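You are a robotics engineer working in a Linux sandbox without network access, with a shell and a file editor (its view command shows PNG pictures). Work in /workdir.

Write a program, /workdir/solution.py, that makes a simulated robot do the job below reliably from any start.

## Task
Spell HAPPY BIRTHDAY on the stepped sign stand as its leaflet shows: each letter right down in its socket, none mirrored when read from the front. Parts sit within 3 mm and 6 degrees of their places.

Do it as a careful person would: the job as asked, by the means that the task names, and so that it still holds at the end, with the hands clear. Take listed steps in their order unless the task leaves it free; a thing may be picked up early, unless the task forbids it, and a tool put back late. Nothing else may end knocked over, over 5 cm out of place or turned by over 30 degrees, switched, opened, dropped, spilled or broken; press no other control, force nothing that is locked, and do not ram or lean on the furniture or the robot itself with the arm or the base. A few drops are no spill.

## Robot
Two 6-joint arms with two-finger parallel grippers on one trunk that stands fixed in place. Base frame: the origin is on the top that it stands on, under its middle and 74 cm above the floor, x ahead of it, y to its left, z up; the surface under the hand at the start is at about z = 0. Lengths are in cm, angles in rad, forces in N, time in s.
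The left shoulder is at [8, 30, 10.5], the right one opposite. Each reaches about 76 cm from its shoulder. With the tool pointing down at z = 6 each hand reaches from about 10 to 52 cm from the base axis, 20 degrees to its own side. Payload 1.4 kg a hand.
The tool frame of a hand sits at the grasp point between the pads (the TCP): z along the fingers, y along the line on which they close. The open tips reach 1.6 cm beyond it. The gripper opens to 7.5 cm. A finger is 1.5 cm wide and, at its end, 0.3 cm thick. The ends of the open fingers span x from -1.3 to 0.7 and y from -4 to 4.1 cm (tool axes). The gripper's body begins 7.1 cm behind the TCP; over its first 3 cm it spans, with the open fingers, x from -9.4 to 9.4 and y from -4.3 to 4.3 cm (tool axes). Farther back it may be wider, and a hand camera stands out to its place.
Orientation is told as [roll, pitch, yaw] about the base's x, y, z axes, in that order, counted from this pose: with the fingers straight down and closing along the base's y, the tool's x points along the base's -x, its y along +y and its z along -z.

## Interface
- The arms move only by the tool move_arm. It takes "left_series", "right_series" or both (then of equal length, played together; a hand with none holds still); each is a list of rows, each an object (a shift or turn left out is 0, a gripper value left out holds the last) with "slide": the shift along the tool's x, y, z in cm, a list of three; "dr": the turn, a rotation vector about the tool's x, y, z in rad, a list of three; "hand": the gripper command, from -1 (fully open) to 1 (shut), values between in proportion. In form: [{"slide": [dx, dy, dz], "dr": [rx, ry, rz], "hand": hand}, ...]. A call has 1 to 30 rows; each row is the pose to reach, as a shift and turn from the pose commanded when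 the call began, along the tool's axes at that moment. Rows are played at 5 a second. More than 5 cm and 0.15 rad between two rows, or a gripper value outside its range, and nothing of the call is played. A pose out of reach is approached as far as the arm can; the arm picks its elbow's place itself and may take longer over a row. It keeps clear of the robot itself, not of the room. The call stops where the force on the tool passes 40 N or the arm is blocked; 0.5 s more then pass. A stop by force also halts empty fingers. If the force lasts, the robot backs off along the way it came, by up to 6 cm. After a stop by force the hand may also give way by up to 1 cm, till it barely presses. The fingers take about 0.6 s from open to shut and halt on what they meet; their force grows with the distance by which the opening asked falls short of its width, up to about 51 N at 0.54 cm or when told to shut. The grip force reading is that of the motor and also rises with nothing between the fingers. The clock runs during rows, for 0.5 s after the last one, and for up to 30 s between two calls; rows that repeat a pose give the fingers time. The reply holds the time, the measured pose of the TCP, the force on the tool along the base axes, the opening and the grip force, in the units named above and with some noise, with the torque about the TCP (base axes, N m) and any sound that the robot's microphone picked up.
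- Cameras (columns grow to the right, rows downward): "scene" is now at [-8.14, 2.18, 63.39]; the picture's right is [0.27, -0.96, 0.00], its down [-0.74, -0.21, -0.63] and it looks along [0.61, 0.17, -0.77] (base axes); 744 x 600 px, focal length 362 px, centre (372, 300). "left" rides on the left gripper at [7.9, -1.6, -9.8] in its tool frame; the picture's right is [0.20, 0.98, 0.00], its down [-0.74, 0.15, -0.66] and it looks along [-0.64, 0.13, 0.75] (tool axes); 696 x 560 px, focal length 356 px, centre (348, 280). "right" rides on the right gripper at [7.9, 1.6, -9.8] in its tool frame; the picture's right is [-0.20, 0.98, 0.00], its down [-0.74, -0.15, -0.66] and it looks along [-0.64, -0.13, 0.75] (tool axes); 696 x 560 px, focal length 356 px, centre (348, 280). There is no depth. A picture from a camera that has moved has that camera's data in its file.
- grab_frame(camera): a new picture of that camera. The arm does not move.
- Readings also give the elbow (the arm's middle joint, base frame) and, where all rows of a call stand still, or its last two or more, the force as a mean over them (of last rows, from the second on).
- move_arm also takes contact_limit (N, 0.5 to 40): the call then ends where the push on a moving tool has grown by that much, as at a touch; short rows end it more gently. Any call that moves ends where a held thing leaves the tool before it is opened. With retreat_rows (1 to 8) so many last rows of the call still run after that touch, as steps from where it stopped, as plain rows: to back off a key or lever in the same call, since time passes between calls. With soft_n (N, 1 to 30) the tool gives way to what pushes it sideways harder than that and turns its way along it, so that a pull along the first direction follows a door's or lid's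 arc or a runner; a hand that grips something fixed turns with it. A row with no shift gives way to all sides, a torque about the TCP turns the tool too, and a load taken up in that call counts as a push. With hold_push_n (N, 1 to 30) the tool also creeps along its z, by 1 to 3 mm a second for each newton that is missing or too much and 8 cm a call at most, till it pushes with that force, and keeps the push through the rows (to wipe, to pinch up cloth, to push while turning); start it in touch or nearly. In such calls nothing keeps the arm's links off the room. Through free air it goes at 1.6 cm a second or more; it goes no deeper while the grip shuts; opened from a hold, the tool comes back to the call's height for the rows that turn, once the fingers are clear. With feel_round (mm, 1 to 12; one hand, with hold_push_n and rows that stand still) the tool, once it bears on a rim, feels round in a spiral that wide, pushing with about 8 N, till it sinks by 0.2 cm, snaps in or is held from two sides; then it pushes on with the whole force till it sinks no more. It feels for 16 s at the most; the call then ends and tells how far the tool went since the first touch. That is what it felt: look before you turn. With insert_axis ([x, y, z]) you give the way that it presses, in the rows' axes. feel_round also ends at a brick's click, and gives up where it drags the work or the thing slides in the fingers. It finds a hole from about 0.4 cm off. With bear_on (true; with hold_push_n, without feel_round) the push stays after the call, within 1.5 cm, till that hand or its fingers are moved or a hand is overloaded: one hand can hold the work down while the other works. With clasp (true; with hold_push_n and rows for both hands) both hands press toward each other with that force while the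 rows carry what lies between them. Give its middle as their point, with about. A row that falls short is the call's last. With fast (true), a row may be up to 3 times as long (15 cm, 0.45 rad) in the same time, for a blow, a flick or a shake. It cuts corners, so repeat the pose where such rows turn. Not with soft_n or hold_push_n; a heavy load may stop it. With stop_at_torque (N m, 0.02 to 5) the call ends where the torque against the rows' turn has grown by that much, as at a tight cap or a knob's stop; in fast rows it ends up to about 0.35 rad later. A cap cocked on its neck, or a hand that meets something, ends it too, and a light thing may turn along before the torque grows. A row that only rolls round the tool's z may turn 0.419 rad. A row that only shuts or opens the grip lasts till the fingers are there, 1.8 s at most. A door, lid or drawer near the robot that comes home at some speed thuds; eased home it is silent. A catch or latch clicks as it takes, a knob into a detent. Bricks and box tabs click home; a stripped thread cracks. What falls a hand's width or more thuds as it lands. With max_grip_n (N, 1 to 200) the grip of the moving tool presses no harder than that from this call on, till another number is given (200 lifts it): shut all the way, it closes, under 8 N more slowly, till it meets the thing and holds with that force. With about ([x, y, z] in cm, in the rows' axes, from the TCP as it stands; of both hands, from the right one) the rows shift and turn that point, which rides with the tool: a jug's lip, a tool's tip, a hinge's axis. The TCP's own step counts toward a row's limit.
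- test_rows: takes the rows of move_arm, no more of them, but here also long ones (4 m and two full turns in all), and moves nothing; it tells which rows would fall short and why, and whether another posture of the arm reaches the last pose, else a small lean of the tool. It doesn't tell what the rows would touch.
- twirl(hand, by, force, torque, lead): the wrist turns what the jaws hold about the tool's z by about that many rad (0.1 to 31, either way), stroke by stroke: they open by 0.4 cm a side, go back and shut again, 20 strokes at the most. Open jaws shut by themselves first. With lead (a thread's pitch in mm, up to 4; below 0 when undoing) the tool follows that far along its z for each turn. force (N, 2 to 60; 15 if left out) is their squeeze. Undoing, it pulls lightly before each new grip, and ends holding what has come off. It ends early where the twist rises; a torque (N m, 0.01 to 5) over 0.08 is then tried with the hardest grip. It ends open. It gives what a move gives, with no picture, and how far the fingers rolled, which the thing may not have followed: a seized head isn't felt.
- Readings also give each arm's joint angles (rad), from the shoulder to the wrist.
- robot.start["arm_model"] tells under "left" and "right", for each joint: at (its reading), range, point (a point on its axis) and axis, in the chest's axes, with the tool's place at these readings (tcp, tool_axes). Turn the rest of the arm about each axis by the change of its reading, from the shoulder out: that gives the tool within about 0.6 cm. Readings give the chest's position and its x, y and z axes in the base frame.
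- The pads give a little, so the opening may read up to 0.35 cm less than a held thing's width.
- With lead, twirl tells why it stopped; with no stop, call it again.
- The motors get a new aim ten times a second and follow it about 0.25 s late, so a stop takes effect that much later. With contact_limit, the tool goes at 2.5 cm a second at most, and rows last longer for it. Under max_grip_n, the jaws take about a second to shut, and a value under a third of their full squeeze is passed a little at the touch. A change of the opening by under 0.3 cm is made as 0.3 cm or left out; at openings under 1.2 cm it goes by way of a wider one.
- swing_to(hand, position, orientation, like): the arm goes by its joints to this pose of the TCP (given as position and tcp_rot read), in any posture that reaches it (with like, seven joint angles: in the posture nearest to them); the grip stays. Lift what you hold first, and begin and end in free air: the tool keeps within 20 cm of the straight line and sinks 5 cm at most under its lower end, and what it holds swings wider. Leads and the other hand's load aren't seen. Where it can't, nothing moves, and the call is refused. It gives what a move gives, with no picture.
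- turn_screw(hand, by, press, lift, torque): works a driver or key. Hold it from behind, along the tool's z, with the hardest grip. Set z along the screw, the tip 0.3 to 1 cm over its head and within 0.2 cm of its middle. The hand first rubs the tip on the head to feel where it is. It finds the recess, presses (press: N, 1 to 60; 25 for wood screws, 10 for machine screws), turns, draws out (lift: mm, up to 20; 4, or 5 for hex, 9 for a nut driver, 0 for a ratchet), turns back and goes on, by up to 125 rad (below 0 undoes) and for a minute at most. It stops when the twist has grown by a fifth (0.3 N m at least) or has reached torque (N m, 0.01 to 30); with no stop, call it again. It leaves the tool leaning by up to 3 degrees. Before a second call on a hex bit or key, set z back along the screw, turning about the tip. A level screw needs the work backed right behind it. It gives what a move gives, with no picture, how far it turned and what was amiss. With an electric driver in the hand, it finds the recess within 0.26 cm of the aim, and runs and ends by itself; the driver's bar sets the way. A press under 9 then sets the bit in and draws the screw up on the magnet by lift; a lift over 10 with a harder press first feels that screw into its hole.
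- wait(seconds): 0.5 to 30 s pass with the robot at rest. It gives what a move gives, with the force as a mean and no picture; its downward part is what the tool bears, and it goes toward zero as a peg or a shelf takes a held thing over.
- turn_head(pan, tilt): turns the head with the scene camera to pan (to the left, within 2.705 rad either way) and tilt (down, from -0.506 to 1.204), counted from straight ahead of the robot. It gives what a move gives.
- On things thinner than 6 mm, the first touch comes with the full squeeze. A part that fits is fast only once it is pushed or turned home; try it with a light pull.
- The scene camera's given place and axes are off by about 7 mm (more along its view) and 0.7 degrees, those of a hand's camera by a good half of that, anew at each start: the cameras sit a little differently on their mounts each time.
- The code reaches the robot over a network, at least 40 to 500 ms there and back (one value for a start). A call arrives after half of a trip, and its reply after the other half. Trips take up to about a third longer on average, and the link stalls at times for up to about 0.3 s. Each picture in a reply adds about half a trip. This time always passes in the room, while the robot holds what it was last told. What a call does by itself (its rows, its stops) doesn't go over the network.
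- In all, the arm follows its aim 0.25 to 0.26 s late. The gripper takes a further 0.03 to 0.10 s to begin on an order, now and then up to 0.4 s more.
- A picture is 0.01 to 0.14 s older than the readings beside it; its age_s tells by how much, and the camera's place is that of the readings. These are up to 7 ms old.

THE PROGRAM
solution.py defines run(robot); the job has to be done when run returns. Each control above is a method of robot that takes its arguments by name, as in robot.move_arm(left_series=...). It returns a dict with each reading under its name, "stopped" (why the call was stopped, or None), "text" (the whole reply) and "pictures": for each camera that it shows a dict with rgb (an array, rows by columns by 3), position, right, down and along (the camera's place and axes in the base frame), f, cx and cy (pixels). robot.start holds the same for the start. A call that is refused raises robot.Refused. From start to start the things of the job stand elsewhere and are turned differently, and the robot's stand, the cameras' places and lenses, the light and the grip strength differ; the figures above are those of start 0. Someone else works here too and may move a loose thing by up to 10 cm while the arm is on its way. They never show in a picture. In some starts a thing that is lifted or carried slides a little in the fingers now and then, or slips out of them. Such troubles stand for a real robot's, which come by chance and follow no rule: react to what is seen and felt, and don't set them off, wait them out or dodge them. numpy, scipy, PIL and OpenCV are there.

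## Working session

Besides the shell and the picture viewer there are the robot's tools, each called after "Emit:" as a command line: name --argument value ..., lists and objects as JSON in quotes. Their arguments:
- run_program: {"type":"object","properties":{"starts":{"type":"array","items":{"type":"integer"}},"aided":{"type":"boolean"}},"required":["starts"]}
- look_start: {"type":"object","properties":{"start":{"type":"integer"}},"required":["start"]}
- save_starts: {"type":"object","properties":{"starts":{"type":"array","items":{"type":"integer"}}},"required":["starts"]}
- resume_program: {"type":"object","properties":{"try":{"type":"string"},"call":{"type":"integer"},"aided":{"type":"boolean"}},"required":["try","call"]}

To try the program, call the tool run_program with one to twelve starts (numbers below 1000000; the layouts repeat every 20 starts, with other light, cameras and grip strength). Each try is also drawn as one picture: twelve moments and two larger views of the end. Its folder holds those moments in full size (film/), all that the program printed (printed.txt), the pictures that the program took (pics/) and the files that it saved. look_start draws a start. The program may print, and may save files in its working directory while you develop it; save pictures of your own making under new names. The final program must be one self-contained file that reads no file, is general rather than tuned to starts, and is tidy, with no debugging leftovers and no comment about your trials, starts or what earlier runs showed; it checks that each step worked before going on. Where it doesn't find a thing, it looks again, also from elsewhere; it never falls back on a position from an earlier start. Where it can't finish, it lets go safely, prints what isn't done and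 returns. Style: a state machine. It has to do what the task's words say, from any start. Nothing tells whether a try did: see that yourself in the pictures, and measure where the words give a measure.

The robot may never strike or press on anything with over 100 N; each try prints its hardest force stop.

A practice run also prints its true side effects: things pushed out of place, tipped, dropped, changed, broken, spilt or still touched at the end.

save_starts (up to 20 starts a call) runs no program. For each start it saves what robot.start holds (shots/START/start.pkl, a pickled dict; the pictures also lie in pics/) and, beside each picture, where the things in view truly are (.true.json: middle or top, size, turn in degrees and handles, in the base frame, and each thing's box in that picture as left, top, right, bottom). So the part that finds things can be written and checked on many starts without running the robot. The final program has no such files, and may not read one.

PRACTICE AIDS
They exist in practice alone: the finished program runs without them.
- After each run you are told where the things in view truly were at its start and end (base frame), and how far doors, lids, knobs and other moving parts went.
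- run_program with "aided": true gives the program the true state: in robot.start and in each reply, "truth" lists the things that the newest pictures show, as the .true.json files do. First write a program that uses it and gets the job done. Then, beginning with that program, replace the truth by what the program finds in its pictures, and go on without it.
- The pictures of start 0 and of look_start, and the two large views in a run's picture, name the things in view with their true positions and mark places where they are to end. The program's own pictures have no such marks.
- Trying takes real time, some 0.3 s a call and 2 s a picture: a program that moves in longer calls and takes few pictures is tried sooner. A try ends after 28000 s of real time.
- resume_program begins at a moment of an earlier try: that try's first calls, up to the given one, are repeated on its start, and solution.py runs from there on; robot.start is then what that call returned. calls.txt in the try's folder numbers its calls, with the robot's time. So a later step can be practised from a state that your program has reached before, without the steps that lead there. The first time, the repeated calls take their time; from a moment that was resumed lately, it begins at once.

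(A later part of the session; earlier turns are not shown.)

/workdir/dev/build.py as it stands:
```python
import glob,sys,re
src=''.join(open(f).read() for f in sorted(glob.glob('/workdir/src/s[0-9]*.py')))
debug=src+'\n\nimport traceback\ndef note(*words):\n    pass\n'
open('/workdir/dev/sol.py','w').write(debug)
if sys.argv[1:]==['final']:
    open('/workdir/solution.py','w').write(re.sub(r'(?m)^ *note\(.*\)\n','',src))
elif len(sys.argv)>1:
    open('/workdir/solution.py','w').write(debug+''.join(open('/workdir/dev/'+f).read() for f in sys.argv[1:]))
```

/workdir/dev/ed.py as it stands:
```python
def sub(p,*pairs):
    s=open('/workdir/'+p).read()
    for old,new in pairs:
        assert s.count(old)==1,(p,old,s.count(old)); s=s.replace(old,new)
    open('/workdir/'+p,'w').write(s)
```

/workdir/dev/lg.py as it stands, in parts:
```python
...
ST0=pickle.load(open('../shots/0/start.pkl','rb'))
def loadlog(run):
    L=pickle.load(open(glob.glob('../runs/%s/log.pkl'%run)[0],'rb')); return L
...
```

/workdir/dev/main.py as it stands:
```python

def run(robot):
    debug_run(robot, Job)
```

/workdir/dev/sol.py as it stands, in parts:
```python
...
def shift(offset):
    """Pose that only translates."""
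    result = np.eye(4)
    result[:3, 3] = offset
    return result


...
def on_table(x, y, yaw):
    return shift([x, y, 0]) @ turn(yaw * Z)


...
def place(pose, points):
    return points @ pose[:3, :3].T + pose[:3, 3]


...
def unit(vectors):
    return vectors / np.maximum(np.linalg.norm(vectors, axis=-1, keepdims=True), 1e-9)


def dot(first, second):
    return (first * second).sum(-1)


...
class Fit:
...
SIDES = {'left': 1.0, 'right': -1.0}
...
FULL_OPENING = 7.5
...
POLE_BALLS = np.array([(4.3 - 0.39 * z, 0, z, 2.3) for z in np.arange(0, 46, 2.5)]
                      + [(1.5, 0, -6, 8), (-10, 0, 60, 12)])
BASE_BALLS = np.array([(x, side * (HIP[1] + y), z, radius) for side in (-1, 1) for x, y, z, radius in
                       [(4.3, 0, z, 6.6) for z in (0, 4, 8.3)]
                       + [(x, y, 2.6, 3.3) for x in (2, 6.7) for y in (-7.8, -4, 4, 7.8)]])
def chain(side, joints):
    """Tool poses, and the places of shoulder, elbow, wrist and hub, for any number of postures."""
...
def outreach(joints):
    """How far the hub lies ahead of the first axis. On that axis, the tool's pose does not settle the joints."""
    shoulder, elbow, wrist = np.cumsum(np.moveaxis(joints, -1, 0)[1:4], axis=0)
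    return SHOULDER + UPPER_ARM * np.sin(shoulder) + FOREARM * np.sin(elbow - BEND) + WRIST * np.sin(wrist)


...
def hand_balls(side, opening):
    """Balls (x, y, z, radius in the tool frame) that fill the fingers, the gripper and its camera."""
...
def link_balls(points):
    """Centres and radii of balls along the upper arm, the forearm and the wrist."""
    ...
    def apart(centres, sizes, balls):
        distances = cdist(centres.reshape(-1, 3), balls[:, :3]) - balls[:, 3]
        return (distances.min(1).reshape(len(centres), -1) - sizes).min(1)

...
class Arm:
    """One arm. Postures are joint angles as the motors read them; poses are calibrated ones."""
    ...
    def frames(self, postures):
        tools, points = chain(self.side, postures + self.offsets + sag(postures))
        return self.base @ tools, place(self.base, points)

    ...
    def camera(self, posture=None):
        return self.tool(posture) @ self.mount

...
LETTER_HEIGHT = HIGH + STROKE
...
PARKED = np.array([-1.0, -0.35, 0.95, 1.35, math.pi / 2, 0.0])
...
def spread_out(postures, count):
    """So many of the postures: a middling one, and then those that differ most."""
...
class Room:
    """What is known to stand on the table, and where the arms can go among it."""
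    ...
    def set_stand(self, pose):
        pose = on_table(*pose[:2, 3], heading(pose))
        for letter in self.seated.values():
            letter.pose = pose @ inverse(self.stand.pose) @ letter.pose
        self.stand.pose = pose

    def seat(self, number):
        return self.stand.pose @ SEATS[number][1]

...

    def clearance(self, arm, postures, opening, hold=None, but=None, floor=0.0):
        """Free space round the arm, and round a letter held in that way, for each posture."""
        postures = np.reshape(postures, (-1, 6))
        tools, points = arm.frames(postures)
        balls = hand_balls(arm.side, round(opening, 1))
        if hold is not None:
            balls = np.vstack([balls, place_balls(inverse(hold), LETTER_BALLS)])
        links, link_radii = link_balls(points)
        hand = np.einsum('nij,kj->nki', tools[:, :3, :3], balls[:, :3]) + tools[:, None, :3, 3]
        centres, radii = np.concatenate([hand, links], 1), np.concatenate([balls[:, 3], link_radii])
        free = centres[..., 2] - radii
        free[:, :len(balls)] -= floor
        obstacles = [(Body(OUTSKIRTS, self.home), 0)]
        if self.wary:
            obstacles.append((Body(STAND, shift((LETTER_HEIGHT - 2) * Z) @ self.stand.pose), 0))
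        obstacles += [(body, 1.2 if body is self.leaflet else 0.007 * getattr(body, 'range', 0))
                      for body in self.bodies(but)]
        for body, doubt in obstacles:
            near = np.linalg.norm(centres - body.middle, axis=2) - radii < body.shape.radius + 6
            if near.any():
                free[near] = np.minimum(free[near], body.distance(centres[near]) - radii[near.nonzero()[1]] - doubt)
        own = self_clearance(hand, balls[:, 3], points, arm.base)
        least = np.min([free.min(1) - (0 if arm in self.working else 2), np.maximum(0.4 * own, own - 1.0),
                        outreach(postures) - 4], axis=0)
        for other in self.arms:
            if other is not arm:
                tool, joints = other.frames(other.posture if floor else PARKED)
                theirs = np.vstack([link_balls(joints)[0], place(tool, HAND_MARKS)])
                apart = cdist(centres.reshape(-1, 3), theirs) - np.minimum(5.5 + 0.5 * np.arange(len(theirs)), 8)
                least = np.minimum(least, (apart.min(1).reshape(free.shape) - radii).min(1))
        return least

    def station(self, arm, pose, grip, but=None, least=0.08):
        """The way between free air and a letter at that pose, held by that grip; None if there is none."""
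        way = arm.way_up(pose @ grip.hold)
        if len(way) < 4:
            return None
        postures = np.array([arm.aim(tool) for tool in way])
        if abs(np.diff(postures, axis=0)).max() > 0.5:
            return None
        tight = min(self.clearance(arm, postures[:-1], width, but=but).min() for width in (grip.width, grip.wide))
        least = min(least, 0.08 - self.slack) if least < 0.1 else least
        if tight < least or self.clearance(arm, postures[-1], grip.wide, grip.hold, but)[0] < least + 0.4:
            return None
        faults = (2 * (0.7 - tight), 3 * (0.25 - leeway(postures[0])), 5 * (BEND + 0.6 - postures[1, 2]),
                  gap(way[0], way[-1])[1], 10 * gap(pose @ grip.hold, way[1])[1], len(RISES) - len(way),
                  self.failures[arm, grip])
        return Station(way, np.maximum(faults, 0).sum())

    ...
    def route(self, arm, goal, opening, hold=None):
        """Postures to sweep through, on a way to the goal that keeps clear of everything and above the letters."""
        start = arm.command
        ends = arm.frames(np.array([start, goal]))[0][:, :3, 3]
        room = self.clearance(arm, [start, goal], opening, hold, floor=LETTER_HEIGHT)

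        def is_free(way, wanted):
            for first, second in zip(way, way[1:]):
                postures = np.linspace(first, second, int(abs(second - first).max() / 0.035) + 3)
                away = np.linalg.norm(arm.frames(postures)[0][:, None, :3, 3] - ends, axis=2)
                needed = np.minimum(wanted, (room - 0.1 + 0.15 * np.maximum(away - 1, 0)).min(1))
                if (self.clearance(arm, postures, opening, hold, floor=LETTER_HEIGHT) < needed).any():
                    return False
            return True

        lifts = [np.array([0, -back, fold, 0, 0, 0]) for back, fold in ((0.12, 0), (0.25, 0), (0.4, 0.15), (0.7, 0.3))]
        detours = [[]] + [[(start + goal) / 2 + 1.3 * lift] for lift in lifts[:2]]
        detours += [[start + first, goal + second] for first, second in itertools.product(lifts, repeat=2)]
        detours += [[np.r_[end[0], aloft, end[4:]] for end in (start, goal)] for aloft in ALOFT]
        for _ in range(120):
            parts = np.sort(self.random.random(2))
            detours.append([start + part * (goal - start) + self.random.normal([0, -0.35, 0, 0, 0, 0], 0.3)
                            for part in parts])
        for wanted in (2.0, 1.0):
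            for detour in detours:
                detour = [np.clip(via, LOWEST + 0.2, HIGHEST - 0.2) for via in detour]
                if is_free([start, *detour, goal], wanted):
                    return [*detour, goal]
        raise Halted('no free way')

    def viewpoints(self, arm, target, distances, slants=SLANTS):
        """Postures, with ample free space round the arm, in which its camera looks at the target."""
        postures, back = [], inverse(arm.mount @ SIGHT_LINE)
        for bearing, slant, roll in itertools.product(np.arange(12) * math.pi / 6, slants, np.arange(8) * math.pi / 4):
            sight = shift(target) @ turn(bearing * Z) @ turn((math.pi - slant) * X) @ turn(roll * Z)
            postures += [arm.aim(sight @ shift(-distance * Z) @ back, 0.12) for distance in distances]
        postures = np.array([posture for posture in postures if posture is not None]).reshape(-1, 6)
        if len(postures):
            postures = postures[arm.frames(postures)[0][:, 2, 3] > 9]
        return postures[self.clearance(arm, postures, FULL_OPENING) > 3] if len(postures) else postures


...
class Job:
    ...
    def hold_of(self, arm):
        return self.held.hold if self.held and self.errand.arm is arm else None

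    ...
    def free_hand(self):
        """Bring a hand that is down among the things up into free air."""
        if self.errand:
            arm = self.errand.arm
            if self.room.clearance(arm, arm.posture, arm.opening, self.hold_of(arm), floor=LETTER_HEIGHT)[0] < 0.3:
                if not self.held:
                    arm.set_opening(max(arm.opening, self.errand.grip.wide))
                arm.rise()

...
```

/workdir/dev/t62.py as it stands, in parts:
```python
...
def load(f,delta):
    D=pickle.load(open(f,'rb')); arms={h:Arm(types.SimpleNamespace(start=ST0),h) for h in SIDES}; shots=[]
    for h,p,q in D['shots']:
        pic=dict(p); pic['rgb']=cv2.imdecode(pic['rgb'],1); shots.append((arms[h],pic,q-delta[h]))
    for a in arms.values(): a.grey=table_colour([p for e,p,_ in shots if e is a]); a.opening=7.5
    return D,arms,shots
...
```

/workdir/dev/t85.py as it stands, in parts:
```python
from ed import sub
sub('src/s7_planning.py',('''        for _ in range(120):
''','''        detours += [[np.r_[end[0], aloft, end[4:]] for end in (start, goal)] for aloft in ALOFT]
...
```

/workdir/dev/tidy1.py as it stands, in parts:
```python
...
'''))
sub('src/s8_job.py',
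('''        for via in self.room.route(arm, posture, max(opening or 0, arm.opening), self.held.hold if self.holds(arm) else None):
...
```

Emit:
run_program --starts '[2017,2020,2021,2022,2023,2024,2025,2026]'

```text
start 2017: the program ran to its end; ended at 1062 s after 638 calls; force stops 0; side effects: none; picture: runs/048_start2017/film.png
truly, at the start (base frame, cm): birthday sign stand middle [42.4, 13.2, 3.4], turned -91.0 degrees; capital h sign letter middle [17.4, 4.9, 2.5], turned -54.0 degrees; capital a sign letter middle [22.4, 35.0, 2.5], turned 68.0 degrees; capital p sign letter middle [40.2, -15.6, 2.5], turned -64.0 degrees; capital p sign letter middle [44.6, 36.5, 2.5], turned -44.0 degrees; capital y sign letter middle [33.1, 25.4, 2.5], turned 80.0 degrees; capital b sign letter middle [39.7, -8.9, 2.5], turned -123.0 degrees; capital i sign letter middle [36.3, 36.4, 2.5], turned 113.0 degrees; capital r sign letter middle [30.5, 11.3, 2.5], turned 162.0 degrees; capital t sign letter middle [27.7, 2.5, 2.5], turned 152.0 degrees; capital h sign letter middle [43.0, -21.3, 2.5], turned -96.0 degrees; capital d sign letter middle [19.5, 18.4, 2.5], turned 68.0 degrees; capital a sign letter middle [31.3, -5.6, 2.5], turned 143.0 degrees; capital y sign letter middle [45.5, 42.9, 2.5], turned 71.0 degrees; eraser bar middle [38.0, -32.0, 2.8], turned 0.0 degrees; parts rest middle [40.0, -32.0, 1.0], turned -90.0 degrees
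truly, at the end (base frame, cm): birthday sign stand middle [42.4, 13.2, 3.4], turned -91.0 degrees; capital h sign letter middle [45.9, 21.1, 8.5], turned -91.0 degrees; capital a sign letter middle [39.7, 3.2, 3.9], turned -90.0 degrees; capital p sign letter middle [45.6, 9.1, 8.5], turned -91.0 degrees; capital p sign letter middle [45.7, 13.1, 8.5], turned -91.0 degrees; capital y sign letter middle [45.6, 5.1, 8.5], turned -91.0 degrees; capital b sign letter middle [40.1, 27.2, 3.9], turned -90.0 degrees; capital i sign letter middle [40.1, 23.2, 3.9], turned 89.0 degrees; capital r sign letter middle [40.0, 19.2, 3.9], turned -91.0 degrees; capital t sign letter middle [39.9, 15.2, 3.9], turned 90.0 degrees; capital h sign letter middle [39.9, 11.2, 3.9], turned -90.0 degrees; capital d sign letter middle [39.8, 7.2, 3.9], turned -91.0 degrees; capital a sign letter middle [45.8, 17.1, 8.5], turned 89.0 degrees; capital y sign letter middle [39.7, -0.8, 3.9], turned -91.0 degrees
HAPPY BIRTHDAY stands on the sign.
calls 638 pictures 93 cpu 83 MB 372 (-1, -1)

start 2020: the program ran to its end; ended at 1032 s after 606 calls; force stops 0; side effects: none; picture: runs/048_start2020/film.png
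truly, at the start (base frame, cm): birthday sign stand middle [36.2, 15.6, 3.4], turned -86.0 degrees; capital h sign letter middle [25.8, 3.9, 2.5], turned -49.0 degrees; capital p sign letter middle [43.0, -8.8, 2.5], turned -146.0 degrees; capital p sign letter middle [41.5, 43.3, 2.5], turned -62.0 degrees; capital y sign letter middle [24.9, 13.1, 2.5], turned 49.0 degrees; capital b sign letter middle [21.2, -3.9, 2.5], turned -109.0 degrees; capital i sign letter middle [37.1, 37.5, 2.5], turned 133.0 degrees; capital r sign letter middle [20.3, 19.8, 2.5], turned -48.0 degrees; capital t sign letter middle [19.2, 10.5, 2.5], turned -107.0 degrees; capital h sign letter middle [33.7, -7.6, 2.5], turned -57.0 degrees; capital d sign letter middle [24.6, 30.0, 2.5], turned -78.0 degrees; capital a sign letter middle [25.1, -13.0, 2.5], turned -163.0 degrees; capital y sign letter middle [32.2, 45.2, 2.5], turned -52.0 degrees; screen panel middle [42.0, -27.0, 2.0], turned -90.0 degrees; eraser bar middle [33.0, -27.0, 2.8], turned 0.0 degrees; parts rest middle [35.0, -27.0, 1.0], turned -90.0 degrees
truly, at the end (base frame, cm): birthday sign stand middle [36.2, 15.6, 3.4], turned -86.0 degrees; capital h sign letter middle [38.9, 23.8, 8.5], turned -86.0 degrees; capital a sign letter middle [39.2, 19.8, 8.5], turned -85.0 degrees; capital p sign letter middle [39.8, 11.8, 8.5], turned -85.0 degrees; capital p sign letter middle [39.5, 15.8, 8.5], turned -85.0 degrees; capital y sign letter middle [40.1, 7.8, 8.5], turned -85.0 degrees; capital b sign letter middle [32.6, 29.3, 3.9], turned -85.0 degrees; capital i sign letter middle [33.0, 25.3, 3.9], turned -85.0 degrees; capital r sign letter middle [33.2, 21.4, 3.9], turned -85.0 degrees; capital t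 sign letter middle [33.6, 17.4, 3.9], turned -85.0 degrees; capital h sign letter middle [33.9, 13.3, 3.9], turned -86.0 degrees; capital d sign letter middle [34.2, 9.4, 3.9], turned -85.0 degrees; capital a sign letter middle [34.5, 5.4, 3.9], turned -86.0 degrees; capital y sign letter middle [34.8, 1.4, 3.9], turned 94.0 degrees
HAPPY BIRTHDAY stands on the sign.
calls 606 pictures 95 cpu 83 MB 371 (-1, -1)

start 2021: the program ran to its end; ended at 955 s after 601 calls; force stops 0; side effects: none; picture: runs/048_start2021/film.png
truly, at the start (base frame, cm): birthday sign stand middle [39.1, 15.8, 3.4], turned -92.0 degrees; capital h sign letter middle [13.4, 12.4, 2.5], turned -125.0 degrees; capital p sign letter middle [39.2, -5.2, 2.5], turned -147.0 degrees; capital p sign letter middle [45.6, 40.2, 2.5], turned -63.0 degrees; capital y sign letter middle [21.9, 19.8, 2.5], turned -129.0 degrees; capital b sign letter middle [31.4, -5.9, 2.5], turned -100.0 degrees; capital i sign letter middle [34.7, 38.1, 2.5], turned 118.0 degrees; capital r sign letter middle [27.7, 17.9, 2.5], turned -91.0 degrees; capital t sign letter middle [19.1, 12.2, 2.5], turned -150.0 degrees; capital h sign letter middle [35.3, -17.1, 2.5], turned -83.0 degrees; capital d sign letter middle [14.8, 27.1, 2.5], turned 77.0 degrees; capital a sign letter middle [27.1, -13.9, 2.5], turned 134.0 degrees; capital y sign letter middle [46.5, 47.1, 2.5], turned 31.0 degrees; screen panel middle [42.0, -27.0, 2.0], turned -90.0 degrees; eraser bar middle [33.0, -27.0, 2.8], turned 0.0 degrees; parts rest middle [35.0, -27.0, 1.0], turned -90.0 degrees
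truly, at the end (base frame, cm): birthday sign stand middle [39.1, 15.8, 3.4], turned -92.0 degrees; capital h sign letter middle [42.7, 23.7, 8.5], turned -92.0 degrees; capital a sign letter middle [42.5, 19.7, 8.5], turned -92.0 degrees; capital p sign letter middle [42.2, 11.7, 8.5], turned -92.0 degrees; capital p sign letter middle [42.4, 15.7, 8.5], turned -92.0 degrees; capital y sign letter middle [36.0, 1.9, 3.9], turned -92.0 degrees; capital b sign letter middle [37.1, 29.9, 3.9], turned -91.0 degrees; capital i sign letter middle [37.0, 25.9, 3.9], turned 89.0 degrees; capital r sign letter middle [36.8, 22.0, 3.9], turned -92.0 degrees; capital t sign letter middle [36.7, 18.0, 3.9], turned -92.0 degrees; capital h sign letter middle [36.5, 14.0, 3.9], turned -92.0 degrees; capital d sign letter middle [36.3, 10.0, 3.9], turned -92.0 degrees; capital a sign letter middle [36.2, 5.9, 3.9], turned -93.0 degrees; capital y sign letter middle [42.1, 7.7, 8.5], turned -92.0 degrees
HAPPY BIRTHDAY stands on the sign.
calls 601 pictures 90 cpu 102 MB 373 (-1, -1)

start 2022: the program ran to its end; ended at 1061 s after 616 calls; force stops 0; side effects: none; picture: runs/048_start2022/film.png
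truly, at the start (base frame, cm): birthday sign stand middle [42.7, 17.5, 3.4], turned -98.0 degrees; capital h sign letter middle [28.8, -4.8, 2.5], turned -80.0 degrees; capital a sign letter middle [20.1, 41.2, 2.5], turned 63.0 degrees; capital p sign letter middle [46.3, -5.4, 2.5], turned -170.0 degrees; capital p sign letter middle [47.1, 39.1, 2.5], turned -142.0 degrees; capital y sign letter middle [26.0, 19.2, 2.5], turned 32.0 degrees; capital b sign letter middle [38.8, -3.9, 2.5], turned -85.0 degrees; capital i sign letter middle [29.4, 29.2, 2.5], turned 139.0 degrees; capital r sign letter middle [29.7, 14.5, 2.5], turned -7.0 degrees; capital t sign letter middle [29.3, 3.9, 2.5], turned -102.0 degrees; capital h sign letter middle [52.6, -16.5, 2.5], turned -63.0 degrees; capital d sign letter middle [39.6, 44.1, 2.5], turned 79.0 degrees; capital a sign letter middle [39.9, -10.0, 2.5], turned 143.0 degrees; capital y sign letter middle [38.8, 50.3, 2.5], turned 30.0 degrees; eraser bar middle [38.0, -27.0, 2.8], turned 0.0 degrees; parts rest middle [40.0, -27.0, 1.0], turned -90.0 degrees
truly, at the end (base frame, cm): birthday sign stand middle [42.7, 17.5, 3.4], turned -98.0 degrees; capital h sign letter middle [47.2, 25.0, 8.5], turned 82.0 degrees; capital a sign letter middle [46.6, 21.0, 8.5], turned -99.0 degrees; capital p sign letter middle [45.4, 13.1, 8.5], turned -98.0 degrees; capital p sign letter middle [46.0, 17.0, 8.5], turned -98.0 degrees; capital y sign letter middle [44.9, 9.1, 8.5], turned -98.0 degrees; capital b sign letter middle [42.3, 31.7, 3.9], turned -98.0 degrees; capital i sign letter middle [41.7, 27.7, 3.9], turned -98.0 degrees; capital r sign letter middle [41.1, 23.8, 3.9], turned -98.0 degrees; capital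 t sign letter middle [40.6, 19.8, 3.9], turned 82.0 degrees; capital h sign letter middle [40.0, 15.9, 3.9], turned 82.0 degrees; capital d sign letter middle [39.4, 11.9, 3.9], turned -98.0 degrees; capital a sign letter middle [38.9, 8.0, 3.9], turned -98.0 degrees; capital y sign letter middle [38.3, 4.0, 3.9], turned -98.0 degrees
HAPPY BIRTHDAY stands on the sign.
calls 616 pictures 94 cpu 88 MB 348 (-1, -1)

start 2023: the program ran to its end; ended at 1052 s after 627 calls; force stops 0; side effects: none; picture: runs/048_start2023/film.png
truly, at the start (base frame, cm): birthday sign stand middle [38.9, 6.9, 3.4], turned -87.0 degrees; capital h sign letter middle [21.4, -14.6, 2.5], turned -94.0 degrees; capital a sign letter middle [17.1, 22.4, 2.5], turned 81.0 degrees; capital p sign letter middle [37.3, -20.6, 2.5], turned 174.0 degrees; capital p sign letter middle [41.8, 29.1, 2.5], turned -50.0 degrees; capital y sign letter middle [25.8, 20.0, 2.5], turned -14.0 degrees; capital b sign letter middle [36.8, -15.3, 2.5], turned -94.0 degrees; capital i sign letter middle [35.2, 30.8, 2.5], turned -179.0 degrees; capital r sign letter middle [27.0, 11.2, 2.5], turned -45.0 degrees; capital t sign letter middle [26.1, -1.8, 2.5], turned -149.0 degrees; capital h sign letter middle [43.9, -24.4, 2.5], turned -45.0 degrees; capital d sign letter middle [19.5, 15.7, 2.5], turned 129.0 degrees; capital a sign letter middle [31.3, -16.9, 2.5], turned -81.0 degrees; capital y sign letter middle [35.1, 39.1, 2.5], turned 89.0 degrees; screen panel middle [42.0, -37.0, 2.0], turned -90.0 degrees; eraser bar middle [33.0, -37.0, 2.8], turned 0.0 degrees
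truly, at the end (base frame, cm): birthday sign stand middle [38.9, 6.9, 3.4], turned -87.0 degrees; capital h sign letter middle [41.9, 15.1, 8.5], turned -87.0 degrees; capital a sign letter middle [42.0, 11.1, 8.5], turned 92.0 degrees; capital p sign letter middle [42.4, 3.1, 8.5], turned -88.0 degrees; capital p sign letter middle [42.2, 7.1, 8.5], turned -88.0 degrees; capital y sign letter middle [42.6, -0.9, 8.5], turned -87.0 degrees; capital b sign letter middle [35.8, 20.8, 3.9], turned -88.0 degrees; capital i sign letter middle [36.0, 16.8, 3.9], turned 93.0 degrees; capital r sign letter middle [36.1, 12.8, 3.9], turned -87.0 degrees; capital t sign letter middle [36.3, 8.8, 3.9], turned -87.0 degrees; capital h sign letter middle [36.5, 4.8, 3.9], turned 92.0 degrees; capital d sign letter middle [36.6, 0.8, 3.9], turned -87.0 degrees; capital a sign letter middle [36.8, -3.2, 3.9], turned -88.0 degrees; capital y sign letter middle [37.0, -7.2, 3.9], turned -87.0 degrees
HAPPY BIRTHDAY stands on the sign.
calls 627 pictures 93 cpu 86 MB 372 (-1, -1)

start 2024: the program ran to its end; ended at 961 s after 625 calls; force stops 0; side effects: none; picture: runs/048_start2024/film.png
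truly, at the start (base frame, cm): birthday sign stand middle [35.7, 12.4, 3.4], turned -86.0 degrees; capital h sign letter middle [14.3, -0.2, 2.5], turned -85.0 degrees; capital a sign letter middle [17.0, 33.1, 2.5], turned 101.0 degrees; capital p sign letter middle [40.4, -7.9, 2.5], turned 171.0 degrees; capital p sign letter middle [44.0, 37.3, 2.5], turned -79.0 degrees; capital y sign letter middle [12.8, 11.2, 2.5], turned 47.0 degrees; capital b sign letter middle [32.9, -12.9, 2.5], turned -116.0 degrees; capital i sign letter middle [29.2, 32.7, 2.5], turned 109.0 degrees; capital r sign letter middle [25.5, 21.6, 2.5], turned -4.0 degrees; capital t sign letter middle [24.8, 2.5, 2.5], turned -137.0 degrees; capital h sign letter middle [18.7, -7.3, 2.5], turned -45.0 degrees; capital d sign letter middle [16.4, 23.8, 2.5], turned 78.0 degrees; capital a sign letter middle [11.6, -13.6, 2.5], turned -158.0 degrees; capital y sign letter middle [33.0, 41.1, 2.5], turned -79.0 degrees; screen panel middle [37.0, -32.0, 2.0], turned -90.0 degrees; parts rest middle [30.0, -32.0, 1.0], turned -90.0 degrees
truly, at the end (base frame, cm): birthday sign stand middle [35.7, 12.4, 3.4], turned -86.0 degrees; capital h sign letter middle [33.3, 10.3, 3.9], turned -86.0 degrees; capital a sign letter middle [33.8, 2.3, 3.9], turned 94.0 degrees; capital p sign letter middle [39.2, 8.6, 8.5], turned -86.0 degrees; capital p sign letter middle [39.0, 12.6, 8.5], turned -86.0 degrees; capital y sign letter middle [34.1, -1.7, 3.9], turned 94.0 degrees; capital b sign letter middle [32.3, 26.3, 3.9], turned -86.0 degrees; capital i sign letter middle [32.6, 22.2, 3.9], turned 93.0 degrees; capital r sign letter middle [32.8, 18.3, 3.9], turned -86.0 degrees; capital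 t sign letter middle [33.1, 14.3, 3.9], turned 94.0 degrees; capital h sign letter middle [38.5, 20.6, 8.5], turned -86.0 degrees; capital d sign letter middle [33.5, 6.3, 3.9], turned -86.0 degrees; capital a sign letter middle [38.7, 16.6, 8.5], turned -86.0 degrees; capital y sign letter middle [39.4, 4.6, 8.5], turned 94.0 degrees; drawing board case middle [25.7, -54.0, 1.0], turned -90.0 degrees
HAPPY BIRTHDAY stands on the sign.
calls 625 pictures 95 cpu 84 MB 372 (-1, -1)

start 2025: the program ran to its end; ended at 985 s after 570 calls; force stops 0; side effects: none; picture: runs/048_start2025/film.png
truly, at the start (base frame, cm): birthday sign stand middle [35.3, 16.1, 3.4], turned -88.0 degrees; capital h sign letter middle [25.1, 6.5, 2.5], turned -81.0 degrees; capital p sign letter middle [42.9, -4.2, 2.5], turned -152.0 degrees; capital p sign letter middle [43.5, 37.3, 2.5], turned -69.0 degrees; capital y sign letter middle [24.3, 28.4, 2.5], turned 116.0 degrees; capital b sign letter middle [36.0, -4.0, 2.5], turned -4.0 degrees; capital i sign letter middle [32.9, 36.5, 2.5], turned 121.0 degrees; capital r sign letter middle [23.9, 16.9, 2.5], turned -48.0 degrees; capital t sign letter middle [19.3, 8.0, 2.5], turned -95.0 degrees; capital h sign letter middle [23.0, -2.8, 2.5], turned 179.0 degrees; capital d sign letter middle [23.1, 35.2, 2.5], turned 134.0 degrees; capital a sign letter middle [24.2, -11.5, 2.5], turned 145.0 degrees; capital y sign letter middle [36.6, 47.3, 2.5], turned -48.0 degrees; screen panel middle [42.0, -27.0, 2.0], turned -90.0 degrees; eraser bar middle [33.0, -27.0, 2.8], turned 0.0 degrees; parts rest middle [35.0, -27.0, 1.0], turned -90.0 degrees
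truly, at the end (base frame, cm): birthday sign stand middle [35.3, 16.1, 3.4], turned -88.0 degrees; capital h sign letter middle [38.3, 24.3, 8.5], turned -88.0 degrees; capital a sign letter middle [33.2, 6.1, 3.9], turned -88.0 degrees; capital p sign letter middle [38.7, 12.2, 8.5], turned -88.0 degrees; capital p sign letter middle [38.6, 16.3, 8.5], turned -87.0 degrees; capital y sign letter middle [33.3, 2.0, 3.9], turned 92.0 degrees; capital b sign letter middle [32.3, 30.1, 3.9], turned -88.0 degrees; capital i sign letter middle [32.4, 26.1, 3.9], turned 92.0 degrees; capital r sign letter middle [32.6, 22.0, 3.9], turned -88.0 degrees; capital t sign letter middle [32.8, 18.1, 3.9], turned -88.0 degrees; capital h sign letter middle [32.9, 14.1, 3.9], turned 92.0 degrees; capital d sign letter middle [33.0, 10.1, 3.9], turned -87.0 degrees; capital a sign letter middle [38.5, 20.3, 8.5], turned 92.0 degrees; capital y sign letter middle [38.9, 8.2, 8.5], turned 92.0 degrees; drawing board case middle [30.7, -49.0, 1.0], turned -90.0 degrees
HAPPY BIRTHDAY stands on the sign.
calls 570 pictures 92 cpu 84 MB 372 (-1, -1)

start 2026: the program ran to its end; ended at 969 s after 595 calls; force stops 0; side effects: none; picture: runs/048_start2026/film.png
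truly, at the start (base frame, cm): birthday sign stand middle [45.3, 10.4, 3.4], turned -86.0 degrees; capital h sign letter middle [24.5, 2.1, 2.5], turned -112.0 degrees; capital a sign letter middle [31.5, 43.1, 2.5], turned 5.0 degrees; capital p sign letter middle [35.0, -3.0, 2.5], turned -3.0 degrees; capital p sign letter middle [43.6, 36.3, 2.5], turned -38.0 degrees; capital y sign letter middle [34.3, 25.8, 2.5], turned -17.0 degrees; capital b sign letter middle [38.8, -10.3, 2.5], turned -142.0 degrees; capital i sign letter middle [39.0, 33.5, 2.5], turned 98.0 degrees; capital r sign letter middle [33.4, 4.2, 2.5], turned -45.0 degrees; capital t sign letter middle [22.7, 12.1, 2.5], turned -91.0 degrees; capital h sign letter middle [53.0, -20.6, 2.5], turned -111.0 degrees; capital d sign letter middle [26.4, 30.6, 2.5], turned 50.0 degrees; capital a sign letter middle [41.6, -18.6, 2.5], turned -136.0 degrees; capital y sign letter middle [37.4, 41.4, 2.5], turned -61.0 degrees; eraser bar middle [38.0, -32.0, 2.8], turned 0.0 degrees; parts rest middle [40.0, -32.0, 1.0], turned -90.0 degrees
truly, at the end (base frame, cm): birthday sign stand middle [45.3, 10.4, 3.4], turned -86.0 degrees; capital h sign letter middle [48.0, 18.6, 8.5], turned -86.0 degrees; capital a sign letter middle [48.3, 14.6, 8.5], turned -86.0 degrees; capital p sign letter middle [48.8, 6.6, 8.5], turned -86.0 degrees; capital p sign letter middle [48.5, 10.6, 8.5], turned -86.0 degrees; capital y sign letter middle [49.1, 2.6, 8.5], turned -86.0 degrees; capital b sign letter middle [41.9, 24.2, 3.9], turned -87.0 degrees; capital i sign letter middle [42.2, 20.2, 3.9], turned 93.0 degrees; capital r sign letter middle [42.4, 16.2, 3.9], turned -86.0 degrees; capital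 t sign letter middle [42.7, 12.3, 3.9], turned -86.0 degrees; capital h sign letter middle [42.9, 8.3, 3.9], turned -87.0 degrees; capital d sign letter middle [43.1, 4.2, 3.9], turned -86.0 degrees; capital a sign letter middle [43.4, 0.3, 3.9], turned -87.0 degrees; capital y sign letter middle [43.7, -3.7, 3.9], turned -86.0 degrees
HAPPY BIRTHDAY stands on the sign.
calls 595 pictures 92 cpu 81 MB 372 (-1, -1)
```

```bash
cd /workdir; cat > dev/sum.sh <<'E'
for d in /workdir/runs/$1_*; do echo "== $(basename $d) pushes $(grep -c push $d/notes.txt)/$(grep -c ' seat ' $d/notes.txt) slides $(grep -c MOVED $d/notes.txt)"; grep -E "STOP|halted|moved in|FAILED|gone|not shown|changed|divert|search|calibration|examine|no way" $d/notes.txt | grep -v -E "calibration 16 16 2|search \[\] 13 0 0" | cut -c1-190; done
E
bash dev/sum.sh 048; df -h /workdir | tail -1
```

```text
== 048_start2017 pushes 16/26 slides 0
== 048_start2020 pushes 21/28 slides 1
== 048_start2021 pushes 13/26 slides 0
== 048_start2022 pushes 13/26 slides 0
[26] STOP move_arm None [] [('left hand out of reach, approached as far as the arm can', "row 22 (row 22: the arm would meet the robot's body; short by 0.3 cm and 0.087 rad)")]
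[29] STOP move_arm None [] [('left hand out of reach, approached as far as the arm can', "row 3 (row 3: the arm would meet the robot's body; short by 1.0 cm and 0.07 rad)")]
[63] calibration 14 14 2 (np.float64(0.6475067832856021), np.float64(0.012813487460471763))
[481] pick: changed True (np.float64(2.2405265258464615), np.float64(0.029555267424096383))
== 048_start2023 pushes 14/28 slides 2
== 048_start2024 pushes 13/26 slides 0
== 048_start2025 pushes 14/27 slides 0
[64] calibration 16 15 2 (np.float64(1.8795544972858553), np.float64(0.0035921806154730583))
== 048_start2026 pushes 14/26 slides 0
[534] pick: changed True (np.float64(2.464598456598878), np.float64(0.021911024546362984))
/dev/vda        252G   25G   57G  31% /
```

```bash
cd /workdir/dev; sed -n 15,36p ../runs/048_start2022/calls.txt; ls ../runs/048_start2022/pics | head -40 | tr '\n' ' '; python - <<'E'
from lg import *
L=loadlog('048_start2022')
for l in L[:8]: print(l['n'],l['side'],l['posture'])
l=L[0]
arms=[Arm(types.SimpleNamespace(start=ST0),h) for h in SIDES]; room=Room(arms)
for a in arms: a.posture=a.command=PARKED
pose=l['stand']; room.set_stand(pose); room.home=pose; room.leaflet.pose=l['leaflet']; arm=arms[0]
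chosen=spread_out(np.vstack([room.viewpoints(arm,place(pose,np.array([s,0,4])),(26,34)) for s in (-5,5)]),8)
while chosen:
    goal=chosen.pop(int(np.linalg.norm(chosen-arm.posture,axis=1).argmin()))
    way=room.route(arm,goal,7.5); print(np.array(way)); print('   pts',chain('left',goal)[1].round(1).tolist(),chain('left',goal)[0][:3,3]); arm.posture=arm.command=goal
E
```

```text
15 33.5 s move_arm
16 33.6 s grab_frame
17 33.9 s grab_frame
18 37.8 s move_arm
19 37.9 s grab_frame
20 38.2 s grab_frame
21 41.4 s move_arm
22 43.9 s move_arm
23 44.0 s grab_frame
24 44.3 s grab_frame
25 45.8 s move_arm
26 50.9 s move_arm
27 51.1 s grab_frame
28 52.1 s swing_to
29 53.4 s move_arm
30 53.6 s grab_frame
31 54.6 s swing_to
32 60.3 s move_arm
33 60.5 s grab_frame
34 60.9 s grab_frame
35 66.7 s move_arm
36 69.9 s move_arm
000_left.json 000_left.png 000_right.json 000_right.png 000_scene.json 000_scene.png 009_scene.json 009_scene.png 010_scene.json 010_scene.png 013_left.json 013_left.png 014_scene.json 014_scene.png 016_left.json 016_left.png 018_scene.json 018_scene.png 021_left.json 021_left.png 022_scene.json 022_scene.png 024_left.json 024_left.png 025_scene.json 025_scene.png 029_left.json 029_left.png 030_scene.json 030_scene.png 034_scene.json 034_scene.png 037_scene.json 037_scene.png 041_left.json 041_left.png 042_scene.json 042_scene.png 048_right.json 048_right.png 10 left [-0.736  0.029  1.841  1.37   0.643 -0.101]
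13 left [ 0.351 -0.217  1.917  0.883  1.758  0.094]
16 left [ 0.651  0.304  1.38   1.402  1.999 -1.08 ]
19 left [ 1.001 -0.047  2.244  0.875  2.483 -1.847]
23 left [-0.067 -0.428  2.21   0.808  1.111 -1.873]
33 left [ 0.027 -0.237  1.639  1.311  1.446  1.89 ]
38 right [0.987 0.503 1.068 1.021 1.823 0.193]
41 right [1.169 0.212 1.383 1.009 2.061 1.509]
[[-0.731  0.029  1.853  1.361  0.637 -0.096]]
   pts [[7.5, 31.3, 10.5], [8.1, 31.8, 36.9], [26.8, 48.6, 35.1], [26.2, 48.1, 27.8], [31.1, 52.5, 27.1]] [30.984 34.776 18.008]
[[ 0.354 -0.216  1.912  0.877  1.764  0.096]]
   pts [[7.9, 29.3, 10.5], [2.6, 31.3, 36.3], [26.1, 22.6, 39.2], [29.8, 21.2, 32.9], [34.9, 19.3, 36.4]] [35.587 22.025 16.764]
[[ 0.654  0.315  1.367  1.41   2.003 -1.08 ]]
   pts [[7.6, 28.8, 10.5], [14.1, 23.8, 35.6], [33.9, 8.6, 38.8], [34.2, 8.4, 31.4], [39.4, 4.4, 31.7]] [39.487 17.529 17.868]
[[ 1.002 -0.043  2.239  0.876  2.486 -1.85 ]]
   pts [[7.1, 28.3, 10.5], [6.5, 29.3, 36.9], [19.1, 9.6, 27.4], [19.3, 9.1, 20.0], [22.8, 3.7, 20.5]] [33.514 16.203 13.336]
[[ 0.466 -0.39   2.219  0.841  1.795 -1.859]
 [-0.069 -0.425  2.2    0.805  1.105 -1.869]]
   pts [[8.0, 30.1, 10.5], [-2.9, 29.4, 34.6], [22.3, 31.1, 35.5], [26.2, 31.4, 29.2], [31.7, 31.8, 32.6]] [36.462 28.394 15.696]
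[[-0.069 -0.545  2.2    0.805  1.105 -1.859]
 [-1.103 -0.522  2.685  1.008  0.358  1.204]
 [-1.103 -0.402  2.685  1.008  0.358  1.204]]
   pts [[6.9, 31.8, 10.5], [2.2, 22.6, 34.8], [12.4, 42.6, 23.3], [11.9, 41.6, 16.0], [14.8, 47.4, 15.1]] [26.234 32.318 14.286]
[[-1.103 -0.652  2.685  1.008  0.358  1.204]
 [ 0.266 -1.013  2.672  0.284  1.465  1.532]
 [ 0.266 -0.763  2.672  0.284  1.465  1.532]]
   pts [[7.9, 29.5, 10.5], [-9.7, 34.3, 29.6], [14.5, 27.7, 27.1], [20.3, 26.1, 22.8], [24.0, 25.1, 28.1]] [31.249 16.782 13.292]
[[ 0.038 -0.235  1.635  1.311  1.456  1.904]]
   pts [[8.0, 29.9, 10.5], [1.9, 30.2, 36.2], [25.0, 29.3, 46.2], [28.1, 29.2, 39.5], [34.0, 28.9, 42.2]] [35.818 22.836 25.521]
```

```bash
cd /workdir/dev; cat > t87.py <<'E'
from lg import *
import os,json
def near(side,q,opening=7.5):
    tools,points=chain(side,np.atleast_2d(q)); balls=hand_balls(side,opening)
    hand=np.einsum('nij,kj->nki',tools[:,:3,:3],balls[:,:3])+tools[:,None,:3,3]
    out=[]
    for a,b in ((0,1),(1,2),(2,3)):
        off,link=hand-points[:,a:a+1],points[:,b:b+1]-points[:,a:a+1]
        al=np.clip(dot(off,link)/dot(link,link),0,1); d=np.linalg.norm(off-al[...,None]*link,axis=2)-balls[:,3]
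        if a==2: d=d[:,-3:-2]
        out+= [d.min(1),d.argmin(1)-len(balls),al[np.arange(len(d)),d.argmin(1)]]
    fixed=np.vstack([POLE_BALLS,BASE_BALLS])
    out.append((cdist(hand.reshape(-1,3),fixed[:,:3])-fixed[:,3]).min(1).reshape(len(hand),-1).min(1))
    lb,lr=link_balls(points); out.append(((cdist(lb[:,6:].reshape(-1,3),BASE_BALLS[:,:3])-BASE_BALLS[:,3]).min(1).reshape(len(hand),-1)-lr[6:]).min(1))
    return np.array(out).T
a,b=np.array([-0.069,-0.545,2.2,0.805,1.105,-1.859]),np.array([-1.103,-0.522,2.685,1.008,0.358,1.204])
Q=np.linspace(a,b,21); print(np.hstack([Q,near('left',Q)]).round(2))
E
python t87.py; cat ../runs/048_start2022/pics/034_scene.json | head -c 600
```

```text
[[  -0.07   -0.55    2.2     0.8     1.1    -1.86   19.91  -26.      0.      3.77   -4.      1.     12.39 -128.      1.     18.6    14.95]
 [  -0.12   -0.54    2.22    0.82    1.07   -1.71   19.56  -25.      0.      3.78   -4.      1.     12.39 -128.      1.     18.36   14.83]
 [  -0.17   -0.54    2.25    0.83    1.03   -1.55   18.52  -24.      0.      3.79   -4.      1.     12.39 -128.      1.     17.32   14.72]
 [  -0.22   -0.54    2.27    0.84    0.99   -1.4    17.19  -24.      0.      3.79   -4.      1.     12.39 -128.      1.     15.96   14.53]
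 [  -0.28   -0.54    2.3     0.85    0.96   -1.25   16.01   -3.      0.      3.8    -4.      1.     12.39 -128.      1.     14.81   14.29]
 [  -0.33   -0.54    2.32    0.86    0.92   -1.09   13.14   -3.      0.      3.81   -4.      1.     12.39 -128.      1.     12.39   14.05]
 [  -0.38   -0.54    2.35    0.87    0.88   -0.94   10.34   -3.      0.      3.82   -4.      1.     12.39 -128.      1.      9.61   13.81]
 [  -0.43   -0.54    2.37    0.88    0.84   -0.79    7.71   -3.      0.      3.83   -4.      1.     12.39 -128.      1.      7.08   13.58]
 [  -0.48   -0.54    2.39    0.89    0.81   -0.63    5.45   -3.      0.      3.84   -4.      1.     12.39 -128.      1.      4.99   13.34]
 [  -0.53   -0.53    2.42    0.9     0.77   -0.48    3.94   -3.      0.      3.85   -4.      1.     12.39 -128.      1.      3.62   13.1 ]
 [  -0.59   -0.53    2.44    0.91    0.73   -0.33    3.54   -3.      0.05    3.86   -4.      1.     12.39 -128.      1.      3.21   12.86]
 [  -0.64   -0.53    2.47    0.92    0.69   -0.17    4.     -3.      0.11    3.87   -4.      1.     12.39 -128.      1.      3.79   12.22]
 [  -0.69   -0.53    2.49    0.93    0.66   -0.02    4.98   -3.      0.18    3.88   -4.      1.     12.39 -128.      1.      5.12   11.5 ]
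 [  -0.74   -0.53    2.52    0.94    0.62    0.13    6.19   -3.      0.24    3.89   -4.      1.     12.39 -128.      1.      6.86   10.77]
 [  -0.79   -0.53    2.54    0.95    0.58    0.29    7.49   -3.      0.3     3.9    -4.      1.     12.34 -128.      1.      8.61   10.03]
 [  -0.84   -0.53    2.56    0.96    0.54    0.44    8.84   -3.      0.35    3.92   -4.      1.     12.06 -128.      1.      8.26    9.29]
 [  -0.9    -0.53    2.59    0.97    0.51    0.59    9.71   -7.      0.      3.93   -4.      1.     11.57 -128.      1.      8.1     8.55]
 [  -0.95   -0.53    2.61    0.98    0.47    0.74    9.81   -7.      0.03    3.94   -4.      1.     10.9  -128.      1.      8.23    7.8 ]
 [  -1.     -0.52    2.64    0.99    0.43    0.9     9.92  -10.      0.      3.95   -4.      1.     10.1  -128.      1.      8.49    7.05]
 [  -1.05   -0.52    2.66    1.      0.4     1.05    9.43   -5.      0.01    3.97   -4.      1.      9.35 -128.      1.      8.2     6.29]
 [  -1.1    -0.52    2.68    1.01    0.36    1.2     8.78   -5.      0.      3.98   -4.      1.      8.72 -128.      1.      7.42    5.53]]
{"position": [-8.31, 2.68, 63.38], "right": [0.3294, -0.9442, 0.0], "down": [-0.7313, -0.2552, -0.6325], "along": [0.5972, 0.2084, -0.7746], "f": 360.2, "cx": 372.0, "cy": 300.0, "age_s": 0.049}
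```

View /workdir/runs/048_start2022/pics/034_scene.png

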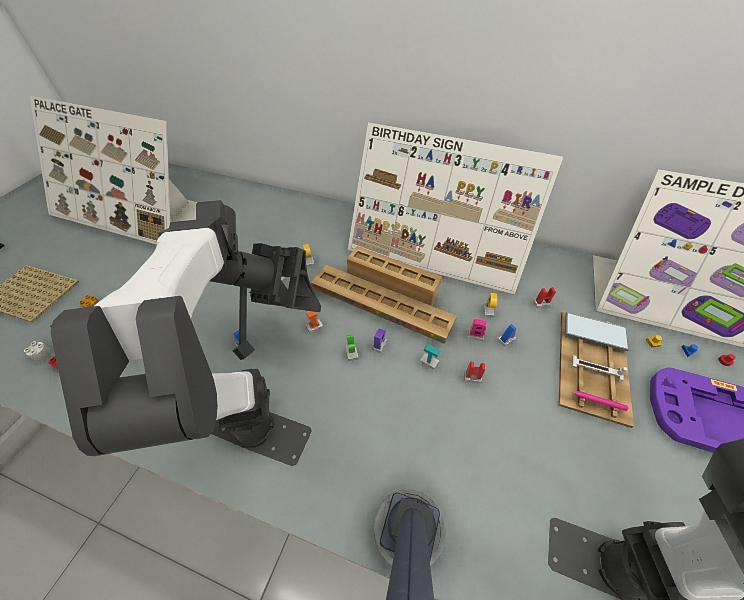

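```bash
cd /workdir/dev; cat > t88.py <<'E'
from ed import sub
sub('src/s7_planning.py',('''    def clearance(self, arm, postures, opening, hold=None, but=None, floor=0.0):
        """Free space round the arm, and round a letter held in that way, for each posture."""
''','''    def margins(self, arm, postures, opening, hold=None, but=None, floor=0.0):
        """Free space of an arm with a letter held in that way: over a floor, among the things, and within the robot.

        There is a row of these three for each posture.
        """
'''),('''        free[:, :len(balls)] -= floor
''','''        over = free[:, :len(balls)].min(1) - floor
'''),('''        least = np.min([free.min(1) - (0 if arm in self.working else 2), np.maximum(0.4 * own, own - 1.0),
                        outreach(postures) - 4], axis=0)
''','''        own = np.minimum(np.maximum(0.4 * own, own - 1.0), outreach(postures) - 4)
'''),('''                least = np.minimum(least, (apart.min(1).reshape(free.shape) - radii).min(1))
        return least
''','''                own = np.minimum(own, (apart.min(1).reshape(free.shape) - radii).min(1))
        unsure = 0 if arm in self.working else 2
        return np.column_stack([over - unsure, free.min(1) - unsure, own])
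'''),('''min(self.clearance(arm, postures[:-1], width, but=but).min() for''','''min(self.margins(arm, postures[:-1], width, but=but).min() for'''),
('''self.clearance(arm, postures[-1], grip.wide, grip.hold, but)[0]''','''self.margins(arm, postures[-1], grip.wide, grip.hold, but).min()'''),
('''room = self.clearance(arm, [start, goal]''','''room = self.margins(arm, [start, goal]'''),
('''[:, None, :3, 3] - ends, axis=2)
''','''[:, None, :3, 3] - ends, axis=2, keepdims=True)
'''),
('''if (self.clearance(arm, postures, opening''','''if (self.margins(arm, postures, opening'''),
('''        if len(postures):
            postures = postures[arm.frames(postures)[0][:, 2, 3] > 9]
        return postures[self.clearance(arm, postures, FULL_OPENING) > 3] if len(postures) else postures
''','''        if not len(postures):
            return postures
        return postures[(self.margins(arm, postures, FULL_OPENING) > [LETTER_HEIGHT + 1.5, 3, 3]).all(1)]
'''))
sub('src/s8_job.py',('''self.room.clearance(arm, arm.posture, arm.opening, self.hold_of(arm), floor=LETTER_HEIGHT)[0] < 0.3''','''self.room.margins(arm, arm.posture, arm.opening, self.hold_of(arm), floor=LETTER_HEIGHT).min() < 0.3'''))
E
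cp sol.py sol_old.py; python t88.py; grep -n "clearance" ../src/*.py; python build.py; (python t83.py 150 > o83.txt &  python t86.py 16 > o86.txt; wait); cat o83.txt o86.txt
```

```text
../src/s4_kinematics.py:124:def self_clearance(hand, radii, points, base):
../src/s7_planning.py:163:        own = self_clearance(hand, balls[:, 3], points, arm.base)
2700 routes, failed 0 views 8
hub on way [7.11 7.11 7.18 7.18 7.2  7.2  7.3  7.3  7.5  7.5  7.53 7.53] [8.12 8.7  9.52]
hub at goal [7.11 7.18 7.2  7.3  7.5  7.53 7.65 7.67 7.96 7.97 8.04 8.1 ] [ 8.7   8.7  17.92]
sin wrist [0.59 0.59 0.59 0.59 0.59 0.59 0.59 0.59 0.59 0.59 0.59 0.59] [0.59 0.6  0.66]
elbow [0.13 0.13 0.14 0.14 0.14 0.14 0.16 0.16 0.16 0.16 0.17 0.17] [0.23 0.38 0.71]
shoulder [-1.23 -1.23 -1.22 -1.22 -1.21 -1.21 -1.2  -1.19 -1.19 -1.17 -1.17 -1.17] [-1.1  -0.92 -0.52]
vias [2271  337   92]
no way 1 right [1.3   0.734 0.915 1.022 1.764 0.376] [ 2.293 -0.1    2.181  1.412  2.025 -0.673]
3839 routes, failed 1
hub on way [8.35 8.35 8.47 8.47 8.55 8.7  8.7  8.7  8.7  8.7  8.7  8.7 ] [8.7 8.7 8.7]
sin wrist [0.59 0.59 0.59 0.59 0.59 0.59 0.59 0.59 0.59 0.59 0.59 0.59] [0.61 0.69 0.88]
elbow [0.06 0.06 0.11 0.12 0.12 0.12 0.12 0.13 0.13 0.14 0.14 0.14] [0.22 0.37 0.71]
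shoulder [-1.1  -1.1  -1.06 -1.04 -1.03 -1.02 -1.02 -1.02 -1.01 -1.01 -1.01 -0.98] [-0.78 -0.53 -0.35]
vias [2641  907  281   10]
```

```bash
cd /workdir/dev; cat > t89.py <<'E'
# how many viewpoints are left for reading the sign and for looking at letters
import sys,importlib,pickle,types,math,numpy as np
ST0=pickle.load(open('../shots/0/start.pkl','rb'))
for name in ('sol_old','sol'):
    S=importlib.import_module(name); rng=np.random.default_rng(0); A=[];B=[];C=[]
    for trial in range(14):
        arms=[S.Arm(types.SimpleNamespace(start=ST0),h) for h in S.SIDES]; room=S.Room(arms); room.working=arms
        for a in arms: a.posture=a.command=S.PARKED
        pose=S.on_table(rng.uniform(35,46),rng.uniform(-1,25),math.radians(rng.uniform(-99,-84)))
        room.set_stand(pose); room.home=pose; room.leaflet.pose=pose@S.shift(9.2*S.Y)
        def ways(target,d,sl=S.SLANTS):
            return np.array([S.unit(a.camera(q)[:3,3]-target) for a in arms for q in room.viewpoints(a,target,np.array(d),sl)]).reshape(-1,3)
        for n in (0,2,4,5,8,12):
            w=ways(S.place(room.seat(n),2.5*S.Z),(22,26,30),(0.7,0.9,1.1)); A.append((len(w),(-w@pose[:3,1]).max(initial=0)))
        for k in range(8):
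            t=S.place(pose,np.array([rng.uniform(-33,33),rng.uniform(-24,-10),2.5])); w=ways(t,(20,26)); yaw=rng.uniform(0,7)
            B.append((len(w),abs(w@[math.cos(yaw),math.sin(yaw),0]).max(initial=0)))
    for R in (A,B): print(name,np.percentile(np.array(R),[0,5,25,50],axis=0).T.round(2).tolist())
E
python t89.py
```

```text
sol_old [[94.0, 144.1, 195.0, 223.0], [0.77, 0.88, 0.89, 0.89]]
sol_old [[4.0, 13.1, 84.25, 133.0], [0.47, 0.64, 0.76, 0.77]]
sol [[88.0, 130.25, 179.0, 211.5], [0.77, 0.88, 0.89, 0.89]]
sol [[4.0, 13.1, 72.75, 120.5], [0.47, 0.64, 0.76, 0.77]]
```

```bash
cd /workdir/dev; python build.py dbg.py main.py; cp -r ../src ../src_049
```

```text
(no output)
```

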